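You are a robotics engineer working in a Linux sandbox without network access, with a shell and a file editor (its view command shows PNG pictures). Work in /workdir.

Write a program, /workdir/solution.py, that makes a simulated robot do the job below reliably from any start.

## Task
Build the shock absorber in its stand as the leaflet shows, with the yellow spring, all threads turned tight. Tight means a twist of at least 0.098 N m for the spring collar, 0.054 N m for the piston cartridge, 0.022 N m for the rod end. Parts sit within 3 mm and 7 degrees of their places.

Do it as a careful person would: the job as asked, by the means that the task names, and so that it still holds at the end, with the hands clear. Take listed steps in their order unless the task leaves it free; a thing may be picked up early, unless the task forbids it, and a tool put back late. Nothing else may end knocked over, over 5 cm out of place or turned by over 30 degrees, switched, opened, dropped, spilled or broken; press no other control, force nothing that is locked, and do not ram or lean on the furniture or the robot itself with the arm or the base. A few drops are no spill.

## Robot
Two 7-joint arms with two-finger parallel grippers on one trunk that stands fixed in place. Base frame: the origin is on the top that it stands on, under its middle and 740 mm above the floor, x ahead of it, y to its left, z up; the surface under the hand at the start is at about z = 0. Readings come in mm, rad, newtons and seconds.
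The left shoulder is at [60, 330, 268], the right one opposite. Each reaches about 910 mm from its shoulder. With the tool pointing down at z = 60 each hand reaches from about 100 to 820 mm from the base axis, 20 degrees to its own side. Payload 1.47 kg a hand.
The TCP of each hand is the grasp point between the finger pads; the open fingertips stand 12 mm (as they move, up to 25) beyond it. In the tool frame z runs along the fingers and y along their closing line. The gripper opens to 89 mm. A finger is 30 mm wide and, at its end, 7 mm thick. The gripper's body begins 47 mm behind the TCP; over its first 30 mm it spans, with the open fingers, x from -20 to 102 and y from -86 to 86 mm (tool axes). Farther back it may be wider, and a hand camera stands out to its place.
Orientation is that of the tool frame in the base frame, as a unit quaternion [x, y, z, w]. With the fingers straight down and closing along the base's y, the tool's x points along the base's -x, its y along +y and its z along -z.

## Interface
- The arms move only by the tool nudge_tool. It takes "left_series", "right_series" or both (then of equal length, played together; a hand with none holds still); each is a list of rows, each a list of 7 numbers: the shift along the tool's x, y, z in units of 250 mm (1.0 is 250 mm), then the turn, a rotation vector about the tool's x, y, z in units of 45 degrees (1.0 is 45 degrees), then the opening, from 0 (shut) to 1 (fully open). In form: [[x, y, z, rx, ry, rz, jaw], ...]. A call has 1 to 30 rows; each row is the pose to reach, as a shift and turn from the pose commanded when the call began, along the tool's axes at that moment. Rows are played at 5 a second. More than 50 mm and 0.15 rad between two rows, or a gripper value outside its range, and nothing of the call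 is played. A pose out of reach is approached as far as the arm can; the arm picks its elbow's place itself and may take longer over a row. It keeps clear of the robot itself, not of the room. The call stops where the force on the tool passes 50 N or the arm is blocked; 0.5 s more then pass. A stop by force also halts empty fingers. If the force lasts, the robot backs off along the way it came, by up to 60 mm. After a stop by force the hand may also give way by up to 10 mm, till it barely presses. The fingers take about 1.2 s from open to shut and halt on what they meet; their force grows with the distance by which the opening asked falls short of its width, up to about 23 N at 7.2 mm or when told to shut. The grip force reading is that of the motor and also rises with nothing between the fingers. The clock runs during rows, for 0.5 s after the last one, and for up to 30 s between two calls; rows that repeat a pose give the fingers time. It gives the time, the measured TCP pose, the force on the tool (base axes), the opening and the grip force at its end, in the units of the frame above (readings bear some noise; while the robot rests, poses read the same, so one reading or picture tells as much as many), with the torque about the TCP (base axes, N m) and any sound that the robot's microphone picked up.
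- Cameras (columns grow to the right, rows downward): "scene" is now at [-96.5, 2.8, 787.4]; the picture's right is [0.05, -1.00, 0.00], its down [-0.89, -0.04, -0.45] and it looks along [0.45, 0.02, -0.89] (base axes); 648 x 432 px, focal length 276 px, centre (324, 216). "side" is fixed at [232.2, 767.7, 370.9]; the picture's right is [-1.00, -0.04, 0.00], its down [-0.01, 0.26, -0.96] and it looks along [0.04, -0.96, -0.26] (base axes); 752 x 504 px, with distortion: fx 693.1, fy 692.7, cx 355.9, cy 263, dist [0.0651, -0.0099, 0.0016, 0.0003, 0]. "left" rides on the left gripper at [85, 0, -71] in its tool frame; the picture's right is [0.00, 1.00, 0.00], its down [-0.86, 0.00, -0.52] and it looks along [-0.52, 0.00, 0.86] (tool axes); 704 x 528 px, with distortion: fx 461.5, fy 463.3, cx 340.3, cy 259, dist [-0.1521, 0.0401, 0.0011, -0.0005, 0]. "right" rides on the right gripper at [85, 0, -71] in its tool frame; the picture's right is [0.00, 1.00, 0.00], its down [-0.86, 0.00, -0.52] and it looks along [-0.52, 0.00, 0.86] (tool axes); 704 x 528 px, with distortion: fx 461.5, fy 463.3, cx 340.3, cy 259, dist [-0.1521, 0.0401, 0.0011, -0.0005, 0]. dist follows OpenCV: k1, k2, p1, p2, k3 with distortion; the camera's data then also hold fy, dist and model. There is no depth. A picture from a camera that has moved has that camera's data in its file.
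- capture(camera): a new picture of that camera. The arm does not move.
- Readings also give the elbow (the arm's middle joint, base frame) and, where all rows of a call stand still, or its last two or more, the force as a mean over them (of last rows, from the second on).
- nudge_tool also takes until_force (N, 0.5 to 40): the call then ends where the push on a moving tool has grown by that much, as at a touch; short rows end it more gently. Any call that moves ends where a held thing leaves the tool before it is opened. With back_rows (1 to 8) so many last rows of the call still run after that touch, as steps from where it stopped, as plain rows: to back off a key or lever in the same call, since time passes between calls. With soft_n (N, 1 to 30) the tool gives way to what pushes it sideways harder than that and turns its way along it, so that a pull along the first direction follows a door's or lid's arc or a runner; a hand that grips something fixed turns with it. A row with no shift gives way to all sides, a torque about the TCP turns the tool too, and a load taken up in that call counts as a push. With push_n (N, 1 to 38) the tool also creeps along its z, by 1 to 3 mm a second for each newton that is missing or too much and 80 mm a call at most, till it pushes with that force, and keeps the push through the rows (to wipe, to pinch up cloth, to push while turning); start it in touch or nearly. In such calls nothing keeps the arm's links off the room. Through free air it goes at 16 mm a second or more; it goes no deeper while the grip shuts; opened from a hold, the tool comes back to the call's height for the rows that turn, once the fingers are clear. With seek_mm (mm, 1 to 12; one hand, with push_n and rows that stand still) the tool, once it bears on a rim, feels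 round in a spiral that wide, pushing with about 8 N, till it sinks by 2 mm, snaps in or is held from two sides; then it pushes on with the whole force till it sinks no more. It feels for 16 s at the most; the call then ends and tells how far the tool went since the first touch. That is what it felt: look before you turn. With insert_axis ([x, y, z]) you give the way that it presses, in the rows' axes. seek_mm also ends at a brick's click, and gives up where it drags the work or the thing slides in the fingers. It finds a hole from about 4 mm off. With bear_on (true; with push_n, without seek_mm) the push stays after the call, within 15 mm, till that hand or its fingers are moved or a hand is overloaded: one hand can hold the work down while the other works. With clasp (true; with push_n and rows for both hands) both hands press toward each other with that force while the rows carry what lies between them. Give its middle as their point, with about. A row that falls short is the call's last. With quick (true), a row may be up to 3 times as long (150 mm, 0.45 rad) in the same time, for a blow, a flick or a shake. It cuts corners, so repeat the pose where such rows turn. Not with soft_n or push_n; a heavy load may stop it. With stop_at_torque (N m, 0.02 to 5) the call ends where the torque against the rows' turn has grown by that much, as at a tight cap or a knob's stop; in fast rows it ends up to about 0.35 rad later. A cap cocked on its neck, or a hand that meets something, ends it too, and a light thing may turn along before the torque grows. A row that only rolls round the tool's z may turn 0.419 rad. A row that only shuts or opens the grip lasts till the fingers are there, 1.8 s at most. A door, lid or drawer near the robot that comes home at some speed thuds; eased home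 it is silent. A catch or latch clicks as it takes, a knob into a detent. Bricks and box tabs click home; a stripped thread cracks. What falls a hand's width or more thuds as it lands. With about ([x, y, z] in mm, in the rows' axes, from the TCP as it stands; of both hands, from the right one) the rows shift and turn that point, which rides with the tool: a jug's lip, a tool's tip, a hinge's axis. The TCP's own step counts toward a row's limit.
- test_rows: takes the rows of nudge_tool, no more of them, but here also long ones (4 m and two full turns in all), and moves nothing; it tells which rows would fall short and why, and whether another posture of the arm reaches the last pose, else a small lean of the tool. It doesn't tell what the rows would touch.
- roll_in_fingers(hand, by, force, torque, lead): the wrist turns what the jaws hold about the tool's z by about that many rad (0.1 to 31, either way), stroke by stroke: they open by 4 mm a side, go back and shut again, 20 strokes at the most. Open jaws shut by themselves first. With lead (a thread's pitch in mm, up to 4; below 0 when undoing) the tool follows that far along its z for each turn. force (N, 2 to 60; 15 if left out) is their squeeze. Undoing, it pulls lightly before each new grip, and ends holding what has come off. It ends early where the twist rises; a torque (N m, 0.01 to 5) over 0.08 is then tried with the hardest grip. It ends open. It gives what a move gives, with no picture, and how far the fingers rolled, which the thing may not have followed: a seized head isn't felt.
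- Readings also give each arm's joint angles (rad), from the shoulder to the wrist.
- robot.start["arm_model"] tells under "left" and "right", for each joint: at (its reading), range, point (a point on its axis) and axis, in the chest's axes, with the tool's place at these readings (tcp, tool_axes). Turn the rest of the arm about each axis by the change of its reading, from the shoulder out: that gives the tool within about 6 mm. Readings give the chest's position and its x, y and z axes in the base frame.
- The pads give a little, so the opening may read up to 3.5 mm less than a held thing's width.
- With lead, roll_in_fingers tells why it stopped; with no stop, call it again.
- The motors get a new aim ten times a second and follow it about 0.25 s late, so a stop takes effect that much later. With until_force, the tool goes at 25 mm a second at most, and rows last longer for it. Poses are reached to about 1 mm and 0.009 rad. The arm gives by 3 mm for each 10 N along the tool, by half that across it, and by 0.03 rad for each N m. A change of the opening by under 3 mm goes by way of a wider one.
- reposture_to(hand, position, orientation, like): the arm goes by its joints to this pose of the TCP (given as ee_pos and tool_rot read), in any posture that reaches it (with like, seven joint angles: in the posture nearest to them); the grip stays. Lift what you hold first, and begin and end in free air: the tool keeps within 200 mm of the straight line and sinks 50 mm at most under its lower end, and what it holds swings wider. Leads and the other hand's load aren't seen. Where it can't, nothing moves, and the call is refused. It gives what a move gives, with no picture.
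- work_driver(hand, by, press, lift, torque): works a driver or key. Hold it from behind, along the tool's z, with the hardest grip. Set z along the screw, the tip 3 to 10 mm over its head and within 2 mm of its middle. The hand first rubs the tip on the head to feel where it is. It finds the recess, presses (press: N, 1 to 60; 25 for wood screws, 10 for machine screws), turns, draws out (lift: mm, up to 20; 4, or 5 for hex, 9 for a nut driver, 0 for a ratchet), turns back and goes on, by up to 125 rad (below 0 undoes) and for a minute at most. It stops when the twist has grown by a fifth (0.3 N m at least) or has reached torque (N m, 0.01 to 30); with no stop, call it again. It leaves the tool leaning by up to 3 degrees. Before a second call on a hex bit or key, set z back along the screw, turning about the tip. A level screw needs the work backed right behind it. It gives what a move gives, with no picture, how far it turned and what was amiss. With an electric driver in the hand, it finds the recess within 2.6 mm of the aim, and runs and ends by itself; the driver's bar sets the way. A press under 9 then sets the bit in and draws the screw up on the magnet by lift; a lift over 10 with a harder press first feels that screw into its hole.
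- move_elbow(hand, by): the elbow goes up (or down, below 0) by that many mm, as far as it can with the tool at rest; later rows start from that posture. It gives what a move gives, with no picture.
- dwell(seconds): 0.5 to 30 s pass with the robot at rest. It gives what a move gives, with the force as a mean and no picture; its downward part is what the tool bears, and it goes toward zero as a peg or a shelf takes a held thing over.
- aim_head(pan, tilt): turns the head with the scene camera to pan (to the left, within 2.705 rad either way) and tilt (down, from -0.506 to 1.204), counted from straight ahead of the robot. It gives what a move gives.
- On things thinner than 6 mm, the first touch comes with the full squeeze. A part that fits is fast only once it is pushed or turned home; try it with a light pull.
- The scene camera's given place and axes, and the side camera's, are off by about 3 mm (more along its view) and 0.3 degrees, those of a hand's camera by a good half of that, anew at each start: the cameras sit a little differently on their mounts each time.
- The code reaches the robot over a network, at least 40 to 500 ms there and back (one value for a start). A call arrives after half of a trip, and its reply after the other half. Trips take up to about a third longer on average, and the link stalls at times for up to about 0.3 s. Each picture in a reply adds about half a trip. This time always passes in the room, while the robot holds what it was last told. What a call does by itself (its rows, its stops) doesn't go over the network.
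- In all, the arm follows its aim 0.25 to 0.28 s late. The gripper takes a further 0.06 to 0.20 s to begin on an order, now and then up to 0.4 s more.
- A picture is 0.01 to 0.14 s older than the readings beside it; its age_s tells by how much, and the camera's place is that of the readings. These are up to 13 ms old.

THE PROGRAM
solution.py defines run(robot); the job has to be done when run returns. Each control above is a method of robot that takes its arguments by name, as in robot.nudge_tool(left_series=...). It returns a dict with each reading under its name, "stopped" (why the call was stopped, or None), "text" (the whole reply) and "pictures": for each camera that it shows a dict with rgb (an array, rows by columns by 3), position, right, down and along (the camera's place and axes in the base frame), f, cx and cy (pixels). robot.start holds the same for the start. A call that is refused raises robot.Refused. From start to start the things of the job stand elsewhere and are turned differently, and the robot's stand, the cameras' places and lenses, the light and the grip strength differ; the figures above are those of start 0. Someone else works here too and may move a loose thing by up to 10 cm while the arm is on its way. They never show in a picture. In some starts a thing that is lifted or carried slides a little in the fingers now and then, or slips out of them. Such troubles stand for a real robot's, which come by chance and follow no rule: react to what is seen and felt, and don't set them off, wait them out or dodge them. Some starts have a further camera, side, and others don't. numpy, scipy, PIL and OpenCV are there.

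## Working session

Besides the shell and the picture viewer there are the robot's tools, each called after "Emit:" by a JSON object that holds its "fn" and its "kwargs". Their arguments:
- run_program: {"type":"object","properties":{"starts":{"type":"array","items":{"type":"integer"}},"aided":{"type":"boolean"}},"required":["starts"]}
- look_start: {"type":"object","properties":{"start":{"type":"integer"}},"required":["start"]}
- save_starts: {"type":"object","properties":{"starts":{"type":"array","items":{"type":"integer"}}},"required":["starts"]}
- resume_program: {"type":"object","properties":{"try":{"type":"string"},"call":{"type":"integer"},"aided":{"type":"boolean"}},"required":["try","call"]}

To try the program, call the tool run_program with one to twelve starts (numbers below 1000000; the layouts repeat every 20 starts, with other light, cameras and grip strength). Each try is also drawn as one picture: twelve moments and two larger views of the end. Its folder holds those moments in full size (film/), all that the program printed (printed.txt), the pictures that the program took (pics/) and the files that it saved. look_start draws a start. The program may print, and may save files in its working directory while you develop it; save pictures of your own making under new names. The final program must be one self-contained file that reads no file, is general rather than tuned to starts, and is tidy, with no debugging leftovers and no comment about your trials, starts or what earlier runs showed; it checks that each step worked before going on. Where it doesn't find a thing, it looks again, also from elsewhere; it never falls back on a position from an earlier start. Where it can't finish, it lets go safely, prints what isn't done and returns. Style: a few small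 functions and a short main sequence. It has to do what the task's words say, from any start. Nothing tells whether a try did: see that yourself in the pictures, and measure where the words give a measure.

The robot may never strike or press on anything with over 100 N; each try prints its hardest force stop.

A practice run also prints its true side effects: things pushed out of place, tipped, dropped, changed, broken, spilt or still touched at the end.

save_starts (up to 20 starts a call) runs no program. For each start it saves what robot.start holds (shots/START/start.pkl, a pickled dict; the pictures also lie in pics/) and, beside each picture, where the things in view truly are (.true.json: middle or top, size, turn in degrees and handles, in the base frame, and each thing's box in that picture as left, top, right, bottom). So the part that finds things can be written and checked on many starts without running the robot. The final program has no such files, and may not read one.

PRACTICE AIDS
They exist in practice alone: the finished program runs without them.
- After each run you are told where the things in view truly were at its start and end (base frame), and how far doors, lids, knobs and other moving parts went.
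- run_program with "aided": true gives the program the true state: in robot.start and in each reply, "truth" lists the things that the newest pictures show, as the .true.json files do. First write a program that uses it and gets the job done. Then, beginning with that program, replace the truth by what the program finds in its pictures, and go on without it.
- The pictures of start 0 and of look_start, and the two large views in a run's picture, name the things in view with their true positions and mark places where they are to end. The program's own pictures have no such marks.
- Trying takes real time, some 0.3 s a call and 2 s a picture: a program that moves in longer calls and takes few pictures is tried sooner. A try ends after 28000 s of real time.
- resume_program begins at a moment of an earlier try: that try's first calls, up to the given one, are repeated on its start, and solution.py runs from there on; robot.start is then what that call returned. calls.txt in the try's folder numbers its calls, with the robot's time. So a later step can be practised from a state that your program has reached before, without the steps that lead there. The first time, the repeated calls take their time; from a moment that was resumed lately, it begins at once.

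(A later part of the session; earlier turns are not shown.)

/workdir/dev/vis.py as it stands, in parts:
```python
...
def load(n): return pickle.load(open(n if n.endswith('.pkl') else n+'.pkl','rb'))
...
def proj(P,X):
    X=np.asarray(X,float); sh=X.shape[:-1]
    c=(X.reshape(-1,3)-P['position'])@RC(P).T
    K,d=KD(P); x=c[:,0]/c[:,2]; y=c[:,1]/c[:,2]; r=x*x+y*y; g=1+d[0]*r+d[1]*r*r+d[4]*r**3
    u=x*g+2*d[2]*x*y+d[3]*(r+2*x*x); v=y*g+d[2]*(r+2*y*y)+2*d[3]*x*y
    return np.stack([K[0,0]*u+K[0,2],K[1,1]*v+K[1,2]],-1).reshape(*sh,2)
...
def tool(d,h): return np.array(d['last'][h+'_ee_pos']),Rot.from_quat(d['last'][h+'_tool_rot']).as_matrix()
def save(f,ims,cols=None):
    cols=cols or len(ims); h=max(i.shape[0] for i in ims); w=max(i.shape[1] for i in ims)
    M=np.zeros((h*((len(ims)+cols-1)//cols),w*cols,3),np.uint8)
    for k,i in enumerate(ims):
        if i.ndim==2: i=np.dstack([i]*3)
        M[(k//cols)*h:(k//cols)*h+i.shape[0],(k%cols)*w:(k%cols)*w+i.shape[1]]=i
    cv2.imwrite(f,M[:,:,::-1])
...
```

```bash
cd /workdir && cat src/a_geometry.py src/b_arm.py src/c_view.py
```

```text
"""Builds the shock absorber in its stand as the leaflet shows.

Lengths are in mm. A pose is a 4 x 4 matrix in the base frame. A part's own z axis points from its foot,
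which is its origin, to the end that is up in the finished shock absorber.
"""
import cv2
import numpy as np
from scipy.ndimage import map_coordinates
from scipy.optimize import least_squares, minimize
from scipy.spatial.transform import Rotation


class Trouble(Exception):
    """A step did not work out; it may be tried again."""


# ---------------------------------------------------------------- geometry

def shift(*xyz):
    pose = np.eye(4)
    pose[:3, 3] = np.hstack(xyz)
    return pose


def turn(axes, *degrees):
    """Turns about the moving axes, e.g. turn("zy", 90, 10)."""
    pose = np.eye(4)
    pose[:3, :3] = Rotation.from_euler(axes.upper(), np.squeeze(degrees), degrees=True).as_matrix()
    return pose


def swing(rotvec):
    pose = np.eye(4)
    pose[:3, :3] = Rotation.from_rotvec(rotvec).as_matrix()
    return pose


def along(origin, axis):
    """The pose at origin whose z lies along axis, with the least turn from upright."""
    x, y, z = axis / np.linalg.norm(axis)
    bearing = np.degrees(np.arctan2(y, x))
    return shift(origin) @ turn("zyz", bearing, np.degrees(np.arccos(np.clip(z, -1, 1))), -bearing)


def apply(pose, points):
    return np.asarray(points, float) @ pose[:3, :3].T + pose[:3, 3]


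def angle(a, b):
    return np.degrees(np.arctan2(np.linalg.norm(np.cross(a, b)), np.dot(a, b)))


def grid(*ranges):
    return np.stack(np.meshgrid(*ranges, indexing="ij"), -1).reshape(-1, len(ranges)).astype(float)


def box(pose, low, high):
    """A solid, as a function that gives the distance of points from it."""
    back, middle, half = np.linalg.inv(pose), np.add(low, high) / 2, np.subtract(high, low) / 2

    def distance(points):
        d = np.abs(apply(back, points) - middle) - half
        return np.linalg.norm(np.maximum(d, 0), axis=-1) + np.minimum(d.max(-1), 0)
    return distance


def cylinder(pose, radius, low, high):
    back = np.linalg.inv(pose)

    def distance(points):
        p = apply(back, points)
        out, over = np.hypot(p[..., 0], p[..., 1]) - radius, np.abs(p[..., 2] - (low + high) / 2) - (high - low) / 2
        return np.hypot(np.maximum(out, 0), np.maximum(over, 0)) + np.minimum(np.maximum(out, over), 0)
    return distance


def balls(centres, radii):
    return lambda points: (np.linalg.norm(points[..., None, :] - centres, axis=-1) - radii).min(-1)


def gap(solids, points, radii=0.0):
    """The least distance of the points (the last axis but one) from the solids."""
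    return np.min([(solid(points) - radii).min(-1) for solid in solids], axis=0)


inv = np.linalg.inv
UP = np.array([0.0, 0.0, 1.0])
DOWN = turn("y", 180)


# ---------------------------------------------------------------- the arms

FULL_OPENING = 89.0
CAMERA_MOUNT = shift(85.3, 0, -70.7) @ turn("yz", -31.1, 90)


def fingertip(opening):
    """How far the fingertips stand beyond the TCP."""
    return np.interp(opening, [0, 13, 24, 31, 45, 62, 89], [24.2, 25.0, 25.1, 24.7, 23.5, 20.7, 12.0])


def gripper_boxes(opening):
    """The gripper as boxes in the tool frame; the two pads come first."""
    y, z = opening / 2, fingertip(opening)
    finger = [((-15, y, z - 39), (15, y + 7, z)), ((-10, y + 7, z - 39), (10, y + 13, z - 9)),
              ((-15, y - 3, z - 70), (15, y + 21, z - 36)), ((-7, 30, -90), (7, 53 + 0.39 * opening, z - 55))]
    boxes = []
    for (x0, y0, z0), (x1, y1, z1) in finger:
        boxes += [((x0, y0, z0), (x1, y1, z1)), ((x0, -y1, z0), (x1, -y0, z1))]
    return boxes + [((-24, -52, -100), (33, 52, -47)), ((-38, -52, -185), (38, 52, -100)),
                    ((-57, -25, -120), (-24, 25, -80)), ((76, -15, -100), (112, 15, -64)), ((38, -6, -128), (80, 6, -88))]


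def gripper_points(opening):
    """Points on the edges and faces of the gripper, in the tool frame."""
    points = []
    for index, (low, high) in enumerate(gripper_boxes(opening)):
        step = 6 if index < 4 else 16
        cloud = grid(*[np.linspace(a, b, int(np.ceil((b - a) / step)) + 1) for a, b in zip(low, high)])
        points.append(cloud[(np.isclose(cloud, low) | np.isclose(cloud, high)).any(1)])
    return np.vstack(points)


class Arm:
    """One arm: its readings, its kinematics and its plain moves."""

    def __init__(self, cell, side):
        self.cell, self.side = cell, side
        self.sign = 1 if side == "left" else -1
        model = cell.robot.start["arm_model"][side]
        chest = np.array(cell.reply["chest position"])
        self.zero, self.limits = np.array(model["at"]), np.array(model["range"])
        self.axes, self.pivots = np.array(model["axis"]), np.array(model["point"]) + chest
        self.home = shift(np.array(model["tcp"]) + chest)
        self.home[:3, :3] = np.array(model["tool_axes"]).T
        self.aim = self.pose
        self.opening = self.read("grip_width")
        self.mount = CAMERA_MOUNT
        self.load = None

    def read(self, name):
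        return np.array(self.cell.reply[f"{self.side}_{name}"], float)

    @property
    def pose(self):
        return shift(self.read("ee_pos")) @ swing(Rotation.from_quat(self.read("tool_rot")).as_rotvec())

    @property
    def joints(self):
        return self.read("joint angles")

    def chain(self, joints):
        """For each row of joint angles: the joints' places, their axes and the tool's pose."""
        rot, pos = np.tile(np.eye(3), (len(joints), 1, 1)), np.zeros((len(joints), 3))
        pivots, axes = [], []
        for change, axis, pivot in zip((joints - self.zero).T, self.axes, self.pivots):
            pivots.append(rot @ pivot + pos)
            axes.append(rot @ axis)
            rot = rot @ Rotation.from_rotvec(change[:, None] * axis).as_matrix()
            pos = pivots[-1] - rot @ pivot
        moved = np.tile(np.eye(4), (len(joints), 1, 1))
        moved[:, :3, :3], moved[:, :3, 3] = rot, pos
        return np.stack(pivots, 1), np.stack(axes, 1), moved @ self.home

    def links(self, joints):
        """Balls that cover the links from the upper arm to the wrist: centres and radii."""
        p, _, _ = self.chain(joints)
        spots = [(1, 2, 0.5, 65), (1, 2, 1, 75), (3, 4, 0, 90), (3, 4, 0.3, 75), (3, 4, 0.55, 55),
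                 (3, 4, 0.8, 60), (3, 4, 1, 70), (4, 6, 0.6, 50)]
        return np.stack([p[:, a] + t * (p[:, b] - p[:, a]) for a, b, t, _ in spots], 1), np.array([s[3] for s in spots])

    def strain(self, joints):
        """How awkward postures are, and the slope of that: elbow out of its plane, joints near their ends."""
        weights = np.array([0, 0, 1.0, 0, 0.05, 0, 0.03])
        over = joints - np.clip(joints, self.limits[:, 0] + 0.3, self.limits[:, 1] - 0.3)
        return (weights * joints ** 2 + 12 * over ** 2).sum(-1), 2 * (weights * joints + 12 * over)

    def refine(self, poses, joints, ease=0.25, rounds=40):
        """Joint angles near the given ones that reach the poses, and whether they do."""
        for count in range(rounds):
            pivots, axes, tool = self.chain(joints)
            twist = Rotation.from_matrix(poses[:, :3, :3] @ tool[:, :3, :3].transpose(0, 2, 1)).as_rotvec()
            miss = np.hstack([(poses - tool)[:, :3, 3] / 300, twist])
            jac = np.concatenate([np.cross(axes, tool[:, None, :3, 3] - pivots) / 300, axes], 2)
            relax = -np.clip(ease * self.strain(joints)[1], -0.15, 0.15) * (count < rounds - 6)
            rest = miss - np.einsum("nj,njk->nk", relax, jac)
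            step = relax + (jac @ np.linalg.solve(jac.transpose(0, 2, 1) @ jac + 2e-3 * np.eye(6), rest[..., None]))[..., 0]
            step /= np.maximum(1, np.abs(step).max(1, keepdims=True) / 0.5)
            joints = np.clip(joints + step, self.limits[:, 0] + 0.03, self.limits[:, 1] - 0.03)
        return joints, np.linalg.norm(miss, axis=1) < 0.004

    def postures(self, poses):
        """The easiest posture for each pose, and its strain (infinite where the pose is out of reach)."""
        poses = np.reshape(poses, (-1, 4, 4))
        wrist = (poses @ [0, 0, -245, 1])[:, :3] - self.pivots[0]
        seeds = np.tile([0, -0.3, 0, 2.3, 0, 1.1, 0], (3, len(poses), 1))
        seeds[:, :, 0] = -self.sign * np.arctan2(wrist[:, 1], wrist[:, 0])
        seeds[:, :, 6] = [[-2], [0], [2]]
        joints, reached = self.refine(np.tile(poses, (3, 1, 1)), seeds.reshape(-1, 7))
        strain = np.where(reached, self.strain(joints)[0], np.inf).reshape(3, -1)
        best = strain.argmin(0)
        return joints.reshape(3, -1, 7)[best, np.arange(len(poses))], strain.min(0)

    def slide(self, pose, step=45.0, **options):
        """Moves the tool along a straight line; tells whether it got to the end without a stop."""
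        change = inv(self.aim) @ pose
        way, twist = change[:3, 3], Rotation.from_matrix(change[:3, :3]).as_rotvec()
        count = int(np.clip(max(np.linalg.norm(way) / step, np.linalg.norm(twist) / 0.14) + 0.999, 1, 29))
        rows = [[*(way * k / count / 250), *(twist * k / count / (np.pi / 4)), float(self.opening / FULL_OPENING)]
                for k in [*range(1, count + 1), count]]
        reply = self.cell.call("nudge_tool", **{self.side + "_series": np.array(rows).tolist()}, **options)
        free = not reply["stopped"] and np.linalg.norm((self.pose - pose)[:3, 3]) < 6
        self.aim = pose if free and "push_n" not in options else self.pose
        return free

    def settle(self, pose, within=0.5, tries=6):
        """Corrects the aim till the measured place, across the tool, is that near to the pose."""
        for _ in range(tries):
            miss = (pose - self.pose)[:3, 3]
            deep = miss @ pose[:3, 2]
            if np.linalg.norm(miss - deep * pose[:3, 2]) < within and abs(deep) < 2 * within:
                return
            self.slide(shift(0.7 * miss) @ self.aim, until_force=8)

    def grip(self, opening):
        """Sets the fingers; gives the width that they reach."""
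        self.opening = min(opening, FULL_OPENING)
        self.slide(self.aim)
        return float(self.read("grip_width"))

    def swing_to(self, pose, joints):
        self.cell.call("reposture_to", hand=self.side, position=pose[:3, 3].tolist(),
                       orientation=Rotation.from_matrix(pose[:3, :3]).as_quat().tolist(), like=joints.tolist())
        self.aim = pose
        if np.linalg.norm((self.pose - pose)[:3, 3]) > 8:
            self.aim = self.pose
            raise Trouble(f"the {self.side} arm was stopped on its way")


# ---------------------------------------------------------------- pictures

class View:
    """A picture and the camera that took it."""

    def __init__(self, picture, arm=None):
        self.rgb = picture["rgb"].astype(np.float32)
        self.focal = np.array([picture["f"], picture.get("fy", picture["f"])])
        self.centre = np.array([picture["cx"], picture["cy"]])
        self.dist = np.array(picture.get("dist", np.zeros(5)), float)
        self.arm = arm
        if arm:
            self.tool, self.opening = arm.pose, float(arm.read("grip_width"))
            self.fingers = self.outline(apply(self.tool, grid(*zip(*b))) for b in gripper_boxes(self.opening)[:6])
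        else:
            self.given = shift(picture["position"])
            self.given[:3, :3] = np.transpose([picture["right"], picture["down"], picture["along"]])
            self.fingers = np.zeros(self.rgb.shape[:2], np.float32)

    @property
    def pose(self):
        return self.tool @ self.arm.mount if self.arm else self.given

    def project(self, points, pose=None):
        pose = self.pose if pose is None else pose
        p = (points - pose[:3, 3]) @ pose[:3, :3]
        x, y = np.moveaxis(np.clip(p[..., :2] / np.maximum(p[..., 2:], 1), -1.5, 1.5), -1, 0)
        k1, k2, p1, p2, k3 = self.dist
        r = x * x + y * y
        bend = 1 + r * (k1 + r * (k2 + r * k3))
        flat = [x * bend + 2 * p1 * x * y + p2 * (r + 2 * x * x), y * bend + 2 * p2 * x * y + p1 * (r + 2 * y * y)]
        return np.stack(flat, -1) * self.focal + self.centre

    def rays(self, pixels):
        matrix = np.array([[self.focal[0], 0, self.centre[0]], [0, self.focal[1], self.centre[1]], [0, 0, 1]])
        flat = cv2.undistortPoints(np.reshape(pixels, (-1, 1, 2)).astype(float), matrix, self.dist)[:, 0]
        rays = np.c_[flat, np.ones(len(flat))] @ self.pose[:3, :3].T
        return rays / np.linalg.norm(rays, axis=1, keepdims=True)

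    def on_level(self, pixels, height):
        """Where the pixels' rays meet the level plane at that height."""
        rays, eye = self.rays(pixels), self.pose[:3, 3]
        return eye + rays * ((height - eye[2]) / np.minimum(rays[:, 2], -0.02))[:, None]

    def outline(self, clouds):
        """A mask of the pixels that the convex hulls of the point clouds cover."""
        mask = np.zeros(self.rgb.shape[:2], np.uint8)
        for cloud in clouds:
            cv2.fillConvexPoly(mask, cv2.convexHull(np.int32(self.project(cloud) * 8)), 1, shift=3)
        return mask.astype(np.float32)

    def sample(self, image, points):
        """The image's values at the points; NaN outside of the picture."""
        return read_pixels(image, self.project(points))


def read_pixels(image, pixels):
    if image.ndim == 3:
        return np.stack([read_pixels(image[..., c], pixels) for c in range(image.shape[2])], -1)
    return map_coordinates(image, [pixels[..., 1], pixels[..., 0]], order=1, cval=np.nan)


def warmth(rgb):
    """High on the wooden top, low on the board's mat and on paper, whatever the brightness."""
    soft = cv2.GaussianBlur(rgb, (0, 0), 0.8) + 4
    return np.log(soft[..., 0] / soft[..., 2])


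def level_pose(x, y, degrees):
    return shift(x, y, 0) @ turn("z", degrees)


def find_outline(views, inner, outer, guess, spans, steps):
    """The level pose (x, y, turn) at which the points inner look cool and the points outer look like wood."""
    maps = [np.where(view.fingers > 0, np.nan, warmth(view.rgb)) for view in views]
    points = np.stack([inner, outer])
    best = np.array(guess, float)
    for step in steps:
        trials = best + grid(*[np.arange(-s, s + 1e-6, d) for s, d in zip(spans, step)])
        scores = []
        for chunk in np.array_split(trials, len(trials) // 400 + 1):
            turned = np.einsum("nij,abj->nabi", Rotation.from_euler("z", chunk[:, 2:], degrees=True).as_matrix(), points)
            turned[..., :2] += chunk[:, None, None, :2]
            steps_up = [np.diff(view.sample(image, turned), axis=1)[:, 0] for view, image in zip(views, maps)]
            scores.append(np.nan_to_num(np.clip(steps_up, -0.7, 0.7)).mean((0, 2)))
        scores = np.hstack(scores)
        best, spans = trials[scores.argmax()], np.array(step) * 1.5
    return best, scores.max()


def find_board(view):
    """The board's pose (its middle, on the top) from a picture of the whole top."""
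    def rim(grow):
        x, y = 96 + grow, 236 + grow
        return np.vstack([grid([-x, x], np.linspace(-220, 220, 23), [BOARD_TOP]), grid(np.linspace(-80, 80, 12), [-y, y], [BOARD_TOP])])
    rough, _ = find_outline([view], rim(-14), rim(18), (330, 0, 0), (220, 300, 30), [(14, 14, 5)])
    best, score = find_outline([view], rim(-4), rim(4), rough, (15, 15, 5), [(3, 3, 1), (0.7, 0.7, 0.2)])
    return level_pose(*best) if score > 0.2 else None


def leaflet_point(across, up):
    return np.stack(np.broadcast_arrays(up * np.cos(LEAFLET_SLOPE), across, up * np.sin(LEAFLET_SLOPE)), -1)


def find_leaflet(view, board):
    """The leaflet's pose (the middle of its lower edge); it stands behind the board."""
    def rim(grow):
        ups = np.linspace(15, 150, 10)
        return np.vstack([leaflet_point(np.linspace(-195, 195, 24), -grow),
                          leaflet_point(210 + grow, ups), leaflet_point(-210 - grow, ups)])
    x, y = apply(board, [200, 0, 0])[:2]
    rough, _ = find_outline([view], rim(-12), rim(12), (x, y, 0), (90, 200, 30), [(10, 10, 3)])
    best, score = find_outline([view], rim(-4), rim(5), rough, (15, 15, 4), [(3, 3, 1), (1, 1, 0.3)])
    return level_pose(*best) if score > 0.2 else None


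BOARD_TOP = 9.0
LEAFLET_SLOPE = np.radians(54)
```

```bash
cd /workdir && cat dev/base.py dev/vis.py dev/tk.py dev/t2.py dev/show.py dev/layouts.py; cat solution.py | tail -80
```

```text
import numpy as np, cv2, pickle, json, time
from scipy.spatial.transform import Rotation as Rot
np.set_printoptions(suppress=True,precision=2,linewidth=200)
DOWN = np.array([[-1.,0,0],[0,1,0],[0,0,-1]])
def rz(a): return Rot.from_euler('z',a,degrees=True).as_matrix()
def ry(a): return Rot.from_euler('y',a,degrees=True).as_matrix()
def rx(a): return Rot.from_euler('x',a,degrees=True).as_matrix()
CAM_P=np.array([85.,0,-71]); CAM_A=np.array([-0.517,0,0.856])
def fl(a): return np.asarray(a,float).tolist()
class Bot:
    def __init__(s,robot):
        s.r=robot; s.last=robot.start; s.jaw={h:(1 if robot.start[h+'_finger_force']<3 else 0)*min(1,robot.start[h+'_grip_width']/89) for h in('left','right')}
        s.cmd={h:s.pose(h) for h in ('left','right')}
        s.truth={}; s.upd(robot.start)
    def upd(s,r):
        for t in r.get('truth',[]) or []: s.truth[t['name']]=t
    def pose(s,h):
        return np.array(s.last[h+'_ee_pos'],float), Rot.from_quat(s.last[h+'_tool_rot']).as_matrix()
    def do(s,name,**k):
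        r=getattr(s.r,name)(**k)
        if 'left_ee_pos' in r: s.last=r
        s.upd(r)
        return r
    def sync(s,h): s.cmd[h]=s.pose(h)
    def st(s,h,tag=''):
        r=s.last; print(tag,h,'t',r['clock'],r[h+'_ee_pos'],'F',r[h+'_ft_force'],'T',r[h+'_torque'],'w',r[h+'_grip_width'],r[h+'_finger_force'],'q',np.round(r[h+'_joint angles'],1),(r['stopped'] or '')[:100].replace('the force on the tool changed by as much as was asked; the commanded pose now lie','TOUCH'),{k:v for k,v in r.items() if not(k.startswith(('left_','right_','chest','head')) or 'joints allow' in k or k.startswith('stopped') or k in('text','clock','truth','pictures'))} or '')
    def rows(s,h,p,R,jaw,step=45,ang=0.14):
        p0,R0=s.cmd[h]
        d=R0.T@(np.array(p,float)-p0); w=Rot.from_matrix(R0.T@R).as_rotvec()
        n=max(1,int(np.ceil(max(np.linalg.norm(d)/step,np.linalg.norm(w)/ang))))
        return [fl([*(d*k/n/250),*(w*k/n/(np.pi/4)),jaw]) for k in range(1,n+1)]
    def move(s,h,p=None,R=None,jaw=None,step=45,hold=1,**k):
        if R is None: R=s.cmd[h][1]
        if p is None: p=s.cmd[h][0]
        if jaw is not None: s.jaw[h]=jaw
        while True:
            rows=s.rows(h,p,R,s.jaw[h],step); n=len(rows); rows+= [rows[-1]]*hold
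            r=s.do('nudge_tool',**{h+'_series':rows[:30]},**k)
            p0,R0=s.cmd[h]; q=np.array(rows[:30][-1]); s.cmd[h]=(p0+R0@q[:3]*250,R0@Rot.from_rotvec(q[3:6]*np.pi/4).as_matrix())
            if r['stopped'] or k.get('push_n') or np.linalg.norm(s.cmd[h][0]-s.pose(h)[0])>6: s.sync(h)
            if n<=30 or r['stopped']: return r
    def fine(s,h,p,tol=.5,n=5):
        for i in range(n):
            e=np.array(p,float)-s.pose(h)[0]
            if np.linalg.norm(e[:2])<tol and abs(e[2])<1: break
            s.move(h,s.cmd[h][0]+.8*e,hold=0)
        print('  fine',i,np.array(p,float)-s.pose(h)[0])
    def grip(s,h,jaw): return s.move(h,jaw=jaw,hold=1)
    def repost(s,h,p,R,like=None):
        r=s.do('reposture_to',hand=h,position=fl(p),orientation=fl(Rot.from_matrix(R).as_quat()),**({'like':fl(like)} if like is not None else {}))
        s.cmd[h]=(np.array(p,float),R); return r
    def snap(s,cam,name):
        r=s.do('capture',camera=cam); P=r['pictures'][cam]
        pickle.dump({'pic':P,'truth':r.get('truth'),'last':{k:v for k,v in s.last.items() if k!='pictures'}},open(name+'.pkl','wb'))
        return P
    def look(s,h,target,dist,R,name):
        p=np.array(target,float)-R@CAM_A*dist-R@CAM_P
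        r=s.move(h,p,R,hold=2)
        return s.snap(h,name)
    def tr(s,n): t=s.truth[n]; print('   truth',n,t['centre'],t['yaw'],t['tilt'],t['foot_top_z']); return np.array(t['centre'])
import numpy as np, cv2, pickle
from scipy.spatial.transform import Rotation as Rot
def load(n): return pickle.load(open(n if n.endswith('.pkl') else n+'.pkl','rb'))
def KD(P): return np.array([[P['f'],0,P['cx']],[0,P.get('fy',P['f']),P['cy']],[0,0,1.]]),np.array(P.get('dist',np.zeros(5)),float)
def RC(P): return np.array([P['right'],P['down'],P['along']],float)
def proj(P,X):
    X=np.asarray(X,float); sh=X.shape[:-1]
    c=(X.reshape(-1,3)-P['position'])@RC(P).T
    K,d=KD(P); x=c[:,0]/c[:,2]; y=c[:,1]/c[:,2]; r=x*x+y*y; g=1+d[0]*r+d[1]*r*r+d[4]*r**3
    u=x*g+2*d[2]*x*y+d[3]*(r+2*x*x); v=y*g+d[2]*(r+2*y*y)+2*d[3]*x*y
    return np.stack([K[0,0]*u+K[0,2],K[1,1]*v+K[1,2]],-1).reshape(*sh,2)
def ray(P,uv):
    K,d=KD(P); n=cv2.undistortPointsIter(np.asarray(uv,float).reshape(-1,1,2),K,d,None,None,(3,30,1e-9)).reshape(-1,2)
    r=np.c_[n,np.ones(len(n))]@RC(P); return r/np.linalg.norm(r,axis=1)[:,None]
def plane_view(P,o,a,b,ra,rb,s,grid=10):
    """resample picture on plane o+a*u+b*v, s px/mm"""
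    u=np.arange(ra[0],ra[1],1/s); v=np.arange(rb[0],rb[1],1/s)
    X=np.asarray(o,float)+u[None,:,None]*np.asarray(a,float)+v[:,None,None]*np.asarray(b,float)
    q=proj(P,X).astype(np.float32); im=cv2.remap(P['rgb'],q[...,0],q[...,1],cv2.INTER_CUBIC)
    if grid:
        im=np.clip(im.astype(float)*1.5,0,255).astype(np.uint8); ov=im.copy()
        for g in range(int(np.ceil(ra[0]/grid))*grid,int(ra[1]),grid):
            x=int((g-ra[0])*s); cv2.line(ov,(x,0),(x,len(v)),(255,0,0) if g==0 else (0,255,255),1); cv2.putText(im,str(g),(x+1,10),0,.35,(255,0,255),1);cv2.putText(ov,str(g),(x+1,10),0,.35,(255,0,255),1)
        for g in range(int(np.ceil(rb[0]/grid))*grid,int(rb[1]),grid):
            y=int((g-rb[0])*s); cv2.line(ov,(0,y),(len(u),y),(255,0,0) if g==0 else (0,255,255),1); cv2.putText(im,str(g),(1,y-1),0,.35,(255,0,255),1);cv2.putText(ov,str(g),(1,y-1),0,.35,(255,0,255),1)
        im=cv2.addWeighted(im,.65,ov,.35,0)
    return im
def tool(d,h): return np.array(d['last'][h+'_ee_pos']),Rot.from_quat(d['last'][h+'_tool_rot']).as_matrix()
def save(f,ims,cols=None):
    cols=cols or len(ims); h=max(i.shape[0] for i in ims); w=max(i.shape[1] for i in ims)
    M=np.zeros((h*((len(ims)+cols-1)//cols),w*cols,3),np.uint8)
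    for k,i in enumerate(ims):
        if i.ndim==2: i=np.dstack([i]*3)
        M[(k//cols)*h:(k//cols)*h+i.shape[0],(k%cols)*w:(k%cols)*w+i.shape[1]]=i
    cv2.imwrite(f,M[:,:,::-1])
MOUNT_R=np.array([[0,1,0],[-0.8562,0,-0.5166],[-0.5166,0,0.8562]]); MOUNT_P=np.array([85.3,0,-70.7])
def cam(d,h,e=np.zeros(6)):
    p,R=tool(d,h); Q=dict(d['pic']); Q['position']=p+R@(MOUNT_P+e[:3]@MOUNT_R)
    Q['right'],Q['down'],Q['along']=Rot.from_rotvec(e[3:6]/250).as_matrix().T@MOUNT_R@R.T; return Q
import pickle,sys,time,glob,json
src=''.join(open(f).read() for f in sorted(glob.glob('/workdir/src/*.py')))
exec(compile(src,'/workdir/dev/all.py','exec')); open('/workdir/dev/all.py','w').write(src)
np.set_printoptions(suppress=True,precision=2,linewidth=200)
def start(s): return pickle.load(open(f'/workdir/shots/{s}/start.pkl','rb'))
def truth(s):
    th={}
    for f in glob.glob(f'/workdir/shots/{s}/pics/*.true.json'):
        for t in json.load(open(f))['things']: th[t['name']]=t
    return th
def save(f,ims,cols=None):
    cols=cols or len(ims); h=max(i.shape[0] for i in ims); w=max(i.shape[1] for i in ims)
    M=np.zeros((h*((len(ims)+cols-1)//cols),w*cols,3),np.uint8)
    for k,i in enumerate(ims):
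        if i.ndim==2: i=np.dstack([i]*3)
        M[(k//cols)*h:(k//cols)*h+i.shape[0],(k%cols)*w:(k%cols)*w+i.shape[1]]=np.clip(i,0,255)
    cv2.imwrite(f,M[:,:,::-1])
from vis import *
from scipy.optimize import least_squares
D='../runs/004_start0/'
ds=[load(D+f'c{k:02d}') for k in range(12)]
pts=[(231,y,9) for y in (-125,-110,-95,-80,-65,-50)]+[(289,-84,32)]+[(289+a,-84+b,32) for a in(-33,33) for b in (-43,43)]+[(274,-194,21)]
def patch(P,c,h=10): 
    g=cv2.cvtColor(plane_view(P,c,[1,0,0],[0,1,0],(-h,h),(-h,h),4,0),cv2.COLOR_RGB2GRAY).astype(np.float32); return g
obs=[]
for j,c in enumerate(pts[:6]):
    a=patch(ds[1]['pic'],c,9)
    for i,d in enumerate(ds):
        b=patch(d['pic'],c,16)
        m=cv2.matchTemplate(b,a,cv2.TM_CCOEFF_NORMED); _,s,_,(x,y)=cv2.minMaxLoc(m)
        if s<.8 or not(0<x<m.shape[1]-1 and 0<y<m.shape[0]-1): continue
        dx=.5*(m[y,x-1]-m[y,x+1])/(m[y,x-1]-2*m[y,x]+m[y,x+1]); dy=.5*(m[y-1,x]-m[y+1,x])/(m[y-1,x]-2*m[y,x]+m[y+1,x])
        X=np.array(c,float)+[(x+dx)/4-7,(y+dy)/4-7,0]
        obs.append((i,j,proj(d['pic'],X)))
print(len(obs))
def corr(P,e):
    Q=dict(P); R=RC(P); Q['position']=P['position']+e[:3]@R
    Q['right'],Q['down'],Q['along']=Rot.from_rotvec(e[3:6]/250).as_matrix().T@R; return Q
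def res(v):
    Ps=[cam(d,'right',v[:6]) for d in ds]; X=np.c_[v[7:].reshape(-1,2),np.full(6,v[6])]
    return np.concatenate([proj(Ps[i],X[j])-u for i,j,u in obs]+[v[:3]/1.5*.3,v[3:6]/.75*.3])
v0=np.r_[np.zeros(6),9,np.array(pts[:6])[:,:2].ravel()]
print('rms before',res(v0).std())
s=least_squares(res,v0); print(s.x[:7].round(2),'rms px',s.fun.std())
r=s.fun[:-6].reshape(-1,2)
for i in range(12): print(i,np.mean([r[k] for k,o in enumerate(obs) if o[0]==i] or [[0,0]],0).round(2),end='; ')
save('m.png',[plane_view(cam(ds[i],'right',s.x),[289,-84,32],[0,1,0],[1,0,0],(-50,50),(-40,40),7,5) for i in (1,7,9)])
print(s.x[7:].round(2)); J=s.jac; print('sd',np.sqrt(np.diag(np.linalg.inv(J.T@J)))[:7].round(2)*.25)
import sys,glob,os
from vis import *
run=sorted(glob.glob('/workdir/runs/*'))[-1] if sys.argv[1]=='-' else glob.glob('/workdir/runs/'+sys.argv[1]+'*')[0]
save('/workdir/dev/m.png',[np.clip(load(run+'/'+n)['pic']['rgb'][::-1,::-1]*1.3,0,255).astype(np.uint8) for n in sys.argv[2:]],min(3,len(sys.argv)-2))
import json,glob,pickle
for s in range(20):
    th={}
    for f in glob.glob(f'shots/{s}/pics/*.true.json'):
        for t in json.load(open(f))['things']: th[t['name']]=t
    d=pickle.load(open(f'shots/{s}/start.pkl','rb'))
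    print('---',s,'side' in d['pictures'],d['left_ee_pos'],d['right_ee_pos'],'f',d['pictures']['left']['f'],d['pictures']['scene']['f'])
    for n in sorted(th):
        t=th[n]; print(' ',n,t.get('centre'),t.get('yaw'),t.get('tilt'),t.get('foot_top_z') if t.get('tilt') not in (0,180) else '',{k:v for k,v in t.items() if k not in('name','centre','size','yaw','tilt','foot_top_z','box')} or '')
import numpy as np, cv2, pickle, json, time
from scipy.spatial.transform import Rotation as Rot
np.set_printoptions(suppress=True,precision=2,linewidth=200)
DOWN = np.array([[-1.,0,0],[0,1,0],[0,0,-1]])
def rz(a): return Rot.from_euler('z',a,degrees=True).as_matrix()
def ry(a): return Rot.from_euler('y',a,degrees=True).as_matrix()
def rx(a): return Rot.from_euler('x',a,degrees=True).as_matrix()
CAM_P=np.array([85.,0,-71]); CAM_A=np.array([-0.517,0,0.856])
def fl(a): return np.asarray(a,float).tolist()
class Bot:
    def __init__(s,robot):
        s.r=robot; s.last=robot.start; s.jaw={h:(1 if robot.start[h+'_finger_force']<3 else 0)*min(1,robot.start[h+'_grip_width']/89) for h in('left','right')}
        s.cmd={h:s.pose(h) for h in ('left','right')}
        s.truth={}; s.upd(robot.start)
    def upd(s,r):
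        for t in r.get('truth',[]) or []: s.truth[t['name']]=t
    def pose(s,h):
        return np.array(s.last[h+'_ee_pos'],float), Rot.from_quat(s.last[h+'_tool_rot']).as_matrix()
    def do(s,name,**k):
        r=getattr(s.r,name)(**k)
        if 'left_ee_pos' in r: s.last=r
        s.upd(r)
        return r
    def sync(s,h): s.cmd[h]=s.pose(h)
    def st(s,h,tag=''):
        r=s.last; print(tag,h,'t',r['clock'],r[h+'_ee_pos'],'F',r[h+'_ft_force'],'T',r[h+'_torque'],'w',r[h+'_grip_width'],r[h+'_finger_force'],'q',np.round(r[h+'_joint angles'],1),(r['stopped'] or '')[:100].replace('the force on the tool changed by as much as was asked; the commanded pose now lie','TOUCH'),{k:v for k,v in r.items() if not(k.startswith(('left_','right_','chest','head')) or 'joints allow' in k or k.startswith('stopped') or k in('text','clock','truth','pictures'))} or '')
    def rows(s,h,p,R,jaw,step=45,ang=0.14):
        p0,R0=s.cmd[h]
        d=R0.T@(np.array(p,float)-p0); w=Rot.from_matrix(R0.T@R).as_rotvec()
        n=max(1,int(np.ceil(max(np.linalg.norm(d)/step,np.linalg.norm(w)/ang))))
        return [fl([*(d*k/n/250),*(w*k/n/(np.pi/4)),jaw]) for k in range(1,n+1)]
    def move(s,h,p=None,R=None,jaw=None,step=45,hold=1,**k):
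        if R is None: R=s.cmd[h][1]
        if p is None: p=s.cmd[h][0]
        if jaw is not None: s.jaw[h]=jaw
        while True:
            rows=s.rows(h,p,R,s.jaw[h],step); n=len(rows); rows+= [rows[-1]]*hold
            r=s.do('nudge_tool',**{h+'_series':rows[:30]},**k)
            p0,R0=s.cmd[h]; q=np.array(rows[:30][-1]); s.cmd[h]=(p0+R0@q[:3]*250,R0@Rot.from_rotvec(q[3:6]*np.pi/4).as_matrix())
            if r['stopped'] or k.get('push_n') or np.linalg.norm(s.cmd[h][0]-s.pose(h)[0])>6: s.sync(h)
            if n<=30 or r['stopped']: return r
    def fine(s,h,p,tol=.5,n=5):
        for i in range(n):
            e=np.array(p,float)-s.pose(h)[0]
            if np.linalg.norm(e[:2])<tol and abs(e[2])<1: break
            s.move(h,s.cmd[h][0]+.8*e,hold=0)
        print('  fine',i,np.array(p,float)-s.pose(h)[0])
    def grip(s,h,jaw): return s.move(h,jaw=jaw,hold=1)
    def repost(s,h,p,R,like=None):
        r=s.do('reposture_to',hand=h,position=fl(p),orientation=fl(Rot.from_matrix(R).as_quat()),**({'like':fl(like)} if like is not None else {}))
        s.cmd[h]=(np.array(p,float),R); return r
    def snap(s,cam,name):
        r=s.do('capture',camera=cam); P=r['pictures'][cam]
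        pickle.dump({'pic':P,'truth':r.get('truth'),'last':{k:v for k,v in s.last.items() if k!='pictures'}},open(name+'.pkl','wb'))
        return P
    def look(s,h,target,dist,R,name):
        p=np.array(target,float)-R@CAM_A*dist-R@CAM_P
        r=s.move(h,p,R,hold=2)
        return s.snap(h,name)
    def tr(s,n): t=s.truth[n]; print('   truth',n,t['centre'],t['yaw'],t['tilt'],t['foot_top_z']); return np.array(t['centre'])
def run(robot):
    b=Bot(robot); L,Rr='left','right'
    b.snap('scene','sc')
    RH={L:rx(-90)@rz(90)@DOWN,Rr:rx(90)@rz(-90)@DOWN}; H=np.array([380,0,260.]); SG={L:1,Rr:-1}
    park=lambda h: b.move(h,[330,300*SG[h],330],rz(90*SG[h])@DOWN)
    park(L); park(Rr)
    for name,h,dz,yaw in (('piston cartridge',Rr,37,-90),('spring collar',Rr,26.5,-90),('spring cup',Rr,28,-90),('yellow spring',Rr,85,-90),('bump stop',L,27,90),('rod end',L,38,34)):
        o=L if h==Rr else Rr; c=b.tr(name); z0=b.truth[name]['foot_top_z'][0]; n=name.split()[-1]
        R=rz(yaw)@DOWN
        b.move(h,[c[0],c[1],200],R,jaw=.5); b.move(h,[c[0],c[1],z0+dz+10]); b.fine(h,[c[0],c[1],z0+dz]); b.snap(h,n+'_pre')
        b.grip(h,0); b.st(h,'grip'); pp=b.pose(h)[0]
        b.move(h,[c[0],c[1],220]); b.snap(h,n+'_own')
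        b.move(h,H+[0,25*SG[h],0],RH[h]); b.st(h,'present')
        b.look(o,H+[0,-SG[h]*(25 if n=='spring' else 3),0],180,ry(31)@DOWN,n+'_side')
        b.move(o,H+[0,200*SG[o],60],rz(90*SG[o])@DOWN)
        b.move(o,H+[0,SG[o]*(90 if n=='spring' else 50),-20],RH[o],jaw=1); b.snap(o,n+'_end')
        b.move(o,H+[0,200*SG[o],60]); park(o)
        b.move(h,[c[0],c[1],220],R); b.move(h,pp+[0,0,8]); b.move(h,pp,step=3,until_force=3); b.grip(h,.5); b.move(h,[c[0],c[1],220]); 
        b.snap(h,n+'_back'); b.tr(name); park(h)
```

View /workdir/start0/pics/000_scene.png

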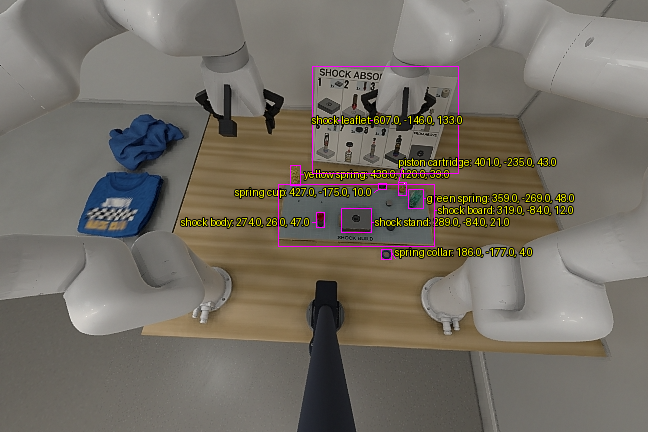

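View /workdir/start0/pics/000_right.png

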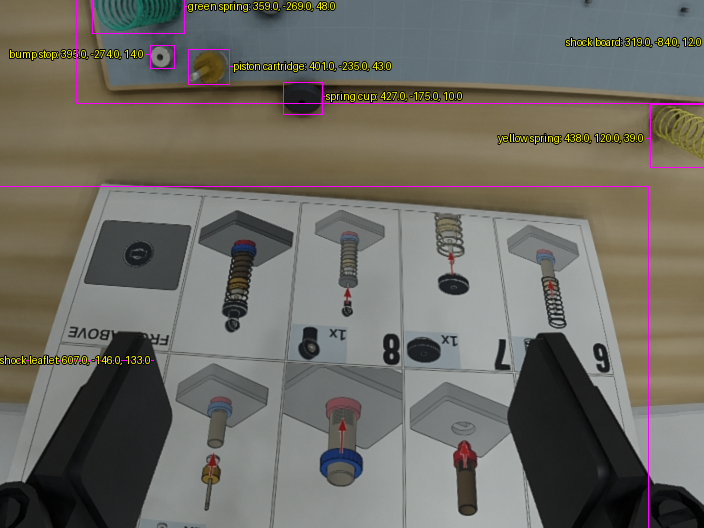

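```bash
cd /workdir && python dev/layouts.py | grep -v -E "leaflet|green|board" | cut -c1-110; ls runs runs/008*
```

```text
--- 0 True [344.5, 186.0, 351.3] [438.9, -146.7, 285.9] f 461.5 276.1
  bump stop [395.0, -274.0, 14.0] -87.0 0  
  piston cartridge [401.0, -235.0, 43.0] 123.0 0  
  rod end [391.0, 168.0, 13.0] 89.0 0  
  shock body [274.0, 26.0, 47.0] -90.0 180  
  shock stand [289.0, -84.0, 21.0] -90.0 0  
  spring collar [186.0, -177.0, 4.0] 116.0 0  
  spring cup [427.0, -175.0, 10.0] 104.0 39 [-5.0, 25.0] 
  yellow spring [438.0, 120.0, 39.0] 171.0 0  
--- 1 True [379.9, 94.3, 287.8] [448.6, -349.1, 299.4] f 461.5 269.9
  bump stop [398.0, 45.0, 14.0] -127.0 0  
  piston cartridge [341.0, -247.0, 43.0] 37.0 0  
  rod end [386.0, -280.0, 22.0] 77.0 0  
  shock body [274.0, -24.0, 47.0] -90.0 180  
  shock stand [289.0, -134.0, 21.0] -90.0 0  
  spring collar [398.0, 97.0, 13.0] -65.0 0  
  spring cup [214.0, -153.0, 12.0] -122.0 52 [-7.0, 30.0] 
  yellow spring [176.0, -85.0, 13.0] 91.0 90 [-4.0, 30.0] 
--- 2 True [446.8, 121.2, 278.5] [391.9, -246.2, 274.7] f 461.5 287.4
  bump stop [335.0, -205.0, 14.0] 163.0 0  
  piston cartridge [244.0, 74.0, 43.0] 19.0 0  
  rod end [229.0, -75.0, 22.0] 4.0 0  
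  shock body [274.0, -24.0, 47.0] -90.0 180  
  shock stand [289.0, -134.0, 21.0] -90.0 0  
  spring collar [403.0, 92.0, 13.0] -129.0 0  
  spring cup [184.0, -248.0, 6.0] 21.0 0  
  yellow spring [202.0, -162.0, 39.0] -71.0 0  
--- 3 True [392.4, 486.2, 313.9] [387.9, 53.4, 337.3] f 461.5 312.6
  blue t-shirt [472.0, 784.0, 30.0] None None None {'corners': [[350.0, 794.0, 23.0], [509.0, 651.0, 15.0], [5
  bump stop [332.0, -49.0, 7.0] 93.0 90 [-2.0, 15.0] 
  folded blue t-shirt [222.0, 769.0, 10.0] -91.0 0  
  piston cartridge [127.0, 115.0, 43.0] 59.0 0  
  rod end [223.0, 272.0, 5.0] 172.0 98 [-2.0, 13.0] 
  shock body [174.0, 126.0, 47.0] -90.0 180  
  shock stand [189.0, 16.0, 21.0] -90.0 0  
  spring collar [290.0, 259.0, 12.0] 117.0 39 [-3.0, 27.0] 
  spring cup [135.0, -175.0, 15.0] -115.0 0  
  yellow spring [70.0, -67.0, 39.0] 137.0 0  
--- 4 True [348.0, 179.1, 352.8] [354.9, -165.3, 356.5] f 461.5 290.4
  bump stop [320.0, -353.0, 14.0] 92.0 0  
  piston cartridge [286.0, -64.0, 43.0] -165.0 0  
  rod end [319.0, 121.0, 5.0] -12.0 98 [-2.0, 13.0] 
  shock body [274.0, -24.0, 47.0] -90.0 180  
  shock stand [289.0, -134.0, 21.0] -90.0 0  
  spring collar [376.0, -41.0, 13.0] 177.0 0  
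  spring cup [163.0, -186.0, 6.0] 153.0 0  
  yellow spring [405.0, 64.0, 48.0] 10.0 0  
--- 5 True [462.9, -10.1, 278.0] [351.1, -408.3, 346.2] f 461.5 280.4
  bump stop [145.0, 34.0, 5.0] -56.0 0  
  piston cartridge [394.0, -78.0, 34.0] -155.0 0  
  rod end [146.0, 97.0, 13.0] 154.0 0  
  shock body [224.0, -24.0, 47.0] -90.0 180  
  shock stand [239.0, -134.0, 21.0] -90.0 0  
  spring collar [215.0, -294.0, 13.0] -112.0 0  
  spring cup [359.0, -190.0, 15.0] 34.0 0  
  yellow spring [117.0, -217.0, 39.0] -15.0 0  
--- 6 True [455.4, 228.6, 252.2] [437.2, -151.4, 277.7] f 461.5 277.9
  bump stop [408.0, 55.0, 14.0] -172.0 0  
  piston cartridge [271.0, 38.0, 43.0] -21.0 0  
  rod end [237.0, 94.0, 22.0] -50.0 0  
  shock body [274.0, 76.0, 47.0] -90.0 180  
  shock stand [289.0, -34.0, 21.0] -90.0 0  
  spring collar [399.0, 153.0, 13.0] -121.0 0  
  spring cup [101.0, -96.0, 6.0] 165.0 0  
  yellow spring [440.0, -33.0, 39.0] 176.0 0  
--- 7 True [401.0, 231.3, 261.2] [458.6, -63.4, 253.2] f 461.5 275.0
  bump stop [346.0, 129.0, 14.0] 30.0 0  
  piston cartridge [309.0, -56.0, 43.0] 78.0 0  
  rod end [332.0, 180.0, 22.0] -56.0 0  
  shock body [224.0, 126.0, 47.0] -90.0 180  
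  shock stand [239.0, 16.0, 21.0] -90.0 0  
  spring collar [362.0, 2.0, 13.0] -167.0 0  
  spring cup [144.0, 13.0, 6.0] -38.0 0  
  yellow spring [106.0, -60.0, 39.0] -26.0 0  
--- 8 True [343.8, 309.8, 341.6] [461.9, -27.3, 303.4] f 461.5 310.8
  bump stop [434.0, 85.0, 5.0] 158.0 0  
  piston cartridge [313.0, -95.0, 43.0] -125.0 0  
  rod end [339.0, 161.0, 22.0] -129.0 0  
  shock body [274.0, 176.0, 47.0] -90.0 180  
  shock stand [289.0, 66.0, 21.0] -90.0 0  
  spring collar [216.0, 86.0, 12.0] 31.0 38 [-3.0, 27.0] 
  spring cup [289.0, -154.0, 15.0] -164.0 0  
  yellow spring [169.0, -28.0, 13.0] -97.0 90 [-2.0, 29.0] 
--- 9 True [399.6, 233.2, 292.9] [357.8, -158.8, 335.5] f 461.5 275.3
  bump stop [448.0, -19.0, 5.0] 0.0 0  
  piston cartridge [326.0, 18.0, 43.0] 72.0 0  
  rod end [211.0, 92.0, 13.0] 66.0 0  
  shock body [274.0, -24.0, 47.0] -90.0 180  
  shock stand [289.0, -134.0, 21.0] -90.0 0  
  spring collar [356.0, 114.0, 10.0] -37.0 26 [-3.0, 22.0] 
  spring cup [208.0, -13.0, 8.0] -30.0 14 [-2.0, 18.0] 
  yellow spring [278.0, 67.0, 48.0] -87.0 0  
--- 10 True [426.1, 322.1, 277.5] [379.5, -96.1, 289.0] f 461.5 242.7
  bump stop [404.0, -160.0, 14.0] -126.0 0  
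  piston cartridge [357.0, -260.0, 43.0] -129.0 0  
  rod end [436.0, 97.0, 5.0] 78.0 98 [-2.0, 13.0] 
  shock body [274.0, 76.0, 47.0] -90.0 180  
  shock stand [289.0, -34.0, 21.0] -90.0 0  
  spring collar [183.0, 142.0, 4.0] 2.0 0  
  spring cup [427.0, -84.0, 10.0] 56.0 37 [-6.0, 26.0] 
  yellow spring [471.0, 13.0, 13.0] -92.0 90 [-3.0, 29.0] 
--- 11 True [382.0, 86.3, 307.8] [457.4, -262.5, 258.4] f 461.5 300.1
  bump stop [181.0, 73.0, 14.0] -13.0 0  
  piston cartridge [124.0, -264.0, 34.0] -41.0 0  
  rod end [370.0, 164.0, 13.0] 58.0 0  
  shock body [224.0, 26.0, 47.0] -90.0 180  
  shock stand [239.0, -84.0, 21.0] -90.0 0  
  spring collar [68.0, -73.0, 4.0] -52.0 0  
  spring cup [364.0, -151.0, 15.0] -86.0 0  
  yellow spring [114.0, -107.0, 13.0] -95.0 90 [-6.0, 31.0] 
--- 12 True [462.8, -2.7, 348.7] [401.3, -410.8, 360.5] f 461.5 285.4
  bump stop [125.0, 97.0, 14.0] 7.0 0  
  piston cartridge [192.0, -301.0, 43.0] 66.0 0  
  rod end [176.0, -160.0, 22.0] -171.0 0  
  shock body [174.0, 26.0, 47.0] -90.0 180  
  shock stand [189.0, -84.0, 21.0] -90.0 0  
  spring collar [125.0, -38.0, 13.0] -168.0 0  
  spring cup [123.0, 26.0, 15.0] 54.0 0  
  yellow spring [363.0, -121.0, 36.0] -81.0 47 [-1.0, 74.0] 
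--- 13 True [374.7, 271.5, 342.8] [456.6, -75.5, 274.1] f 461.5 317.6
  bump stop [328.0, -111.0, 14.0] 147.0 0  
  piston cartridge [326.0, 86.0, 43.0] -67.0 0  
  rod end [120.0, 123.0, 13.0] 157.0 0  
  shock body [224.0, 126.0, 47.0] -90.0 180  
  shock stand [239.0, 16.0, 21.0] -90.0 0  
  spring collar [386.0, -42.0, 4.0] -148.0 0  
  spring cup [212.0, -272.0, 6.0] -173.0 0  
  yellow spring [314.0, 189.0, 48.0] 50.0 0  
--- 14 True [442.0, 137.3, 285.9] [353.8, -167.8, 357.2] f 461.5 266.4
  bump stop [390.0, 51.0, 14.0] -116.0 0  
  piston cartridge [447.0, 102.0, 34.0] 51.0 0  
  rod end [200.0, -60.0, 5.0] -74.0 98 [-2.0, 13.0] 
  shock body [274.0, 76.0, 47.0] -90.0 180  
  shock stand [289.0, -34.0, 21.0] -90.0 0  
  spring collar [385.0, -19.0, 13.0] 78.0 0  
  spring cup [102.0, -17.0, 6.0] -89.0 0  
  yellow spring [433.0, -5.0, 39.0] 166.0 0  
--- 15 True [468.7, 225.4, 292.7] [349.8, -176.1, 355.7] f 461.5 267.1
  bump stop [304.0, -170.0, 14.0] -158.0 0  
  piston cartridge [291.0, -228.0, 43.0] -46.0 0  
  rod end [414.0, 53.0, 22.0] 158.0 0  
  shock body [274.0, 26.0, 47.0] -90.0 180  
  shock stand [289.0, -84.0, 21.0] -90.0 0  
  spring collar [417.0, 179.0, 4.0] -147.0 0  
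  spring cup [427.0, -190.0, 10.0] 127.0 36 [-6.0, 26.0] 
  yellow spring [369.0, -137.0, 48.0] -107.0 0  
--- 16 True [371.8, 123.1, 303.1] [342.6, -189.5, 340.4] f 461.5 243.4
  bump stop [122.0, -1.0, 5.0] -74.0 0  
  piston cartridge [170.0, -92.0, 43.0] 176.0 0  
  rod end [373.0, 160.0, 13.0] 88.0 0  
  shock body [224.0, 26.0, 47.0] -90.0 180  
  shock stand [239.0, -84.0, 21.0] -90.0 0  
  spring collar [376.0, -125.0, 10.0] 56.0 26 [-3.0, 22.0] 
  spring cup [284.0, -189.0, 15.0] 94.0 0  
  yellow spring [85.0, -148.0, 39.0] 77.0 0  
--- 17 True [475.7, 442.0, 257.9] [385.4, -69.9, 320.5] f 461.5 253.8
  bump stop [97.0, 226.0, 5.0] 66.0 0  
  piston cartridge [315.0, 224.0, 43.0] 21.0 0  
  rod end [342.0, 153.0, 13.0] -69.0 0  
  shock body [174.0, 176.0, 47.0] -90.0 180  
  shock stand [189.0, 66.0, 21.0] -90.0 0  
  spring collar [271.0, -8.0, 13.0] -155.0 0  
  spring cup [328.0, 56.0, 10.0] -171.0 33 [-3.0, 23.0] 
  yellow spring [23.0, -127.0, 39.0] -15.0 0  
--- 18 True [377.6, 103.0, 348.8] [422.2, -189.3, 254.3] f 461.5 300.0
  piston cartridge [418.0, -158.0, 43.0] 64.0 0  
  rod end [271.0, 28.0, 22.0] -33.0 0  
  shock body [274.0, -24.0, 47.0] -90.0 180  
  shock stand [289.0, -134.0, 21.0] -90.0 0  
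  spring collar [401.0, 89.0, 13.0] -106.0 0  
  spring cup [405.0, -303.0, 15.0] 36.0 0  
  yellow spring [384.0, -79.0, 48.0] 72.0 0  
--- 19 True [462.1, -23.0, 294.4] [400.2, -332.1, 281.8] f 461.5 320.6
  bump stop [191.0, 138.0, 5.0] 32.0 0  
  piston cartridge [400.0, -260.0, 43.0] -155.0 0  
  rod end [439.0, -254.0, 13.0] -142.0 0  
  shock body [274.0, 26.0, 47.0] -90.0 180  
  shock stand [289.0, -84.0, 21.0] -90.0 0  
  spring collar [136.0, -45.0, 4.0] 136.0 0  
  spring cup [173.0, -258.0, 6.0] 33.0 0  
  yellow spring [149.0, -160.0, 39.0] 15.0 0  
runs:
002_start0
003_start0
004_start0
005_start7
006_start7
007_start7
008_start7

runs/008_start7:
calls.txt
cartridge_back.pkl
cartridge_end.pkl
cartridge_own.pkl
cartridge_pre.pkl
cartridge_side.pkl
collar_back.pkl
collar_end.pkl
collar_own.pkl
collar_pre.pkl
collar_side.pkl
cup_back.pkl
cup_end.pkl
cup_own.pkl
cup_pre.pkl
cup_side.pkl
end_back.pkl
end_end.pkl
end_own.pkl
end_pre.pkl
end_side.pkl
film
film.png
pics
printed.txt
sc.pkl
solution.py
spring_back.pkl
spring_end.pkl
spring_own.pkl
spring_pre.pkl
spring_side.pkl
stop_back.pkl
stop_end.pkl
stop_own.pkl
stop_pre.pkl
stop_side.pkl
```

```bash
cd /workdir/dev && cat > t3.py <<'E'
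from vis import *
ims=[]
for n in ('cartridge','collar','cup','spring','stop','end'):
    for k in ('own','side','end'):
        d=load(f'../runs/008_start7/{n}_{k}'); P=d['pic']
        h='left' if n in('stop','end') else 'right'
        p,R=tool(d,h); c=proj(P,p+R@[0,0,22])
        s=110 if k=='own' else 75
        if n=='spring': s=int(s*1.8)
        im=cv2.getRectSubPix(P['rgb'],(2*s,2*s),tuple(c.astype(float)))
        im=cv2.resize(im,(330,330),interpolation=cv2.INTER_CUBIC)
        ims.append((np.clip(im/255.*1.3,0,1)**.7*255).astype(np.uint8)[::-1,::-1])
ims=[ims[3*j+i] for i in range(3) for j in range(6)]
save('m.png',ims,6)
E
python t3.py
```

```text
(no output)
```

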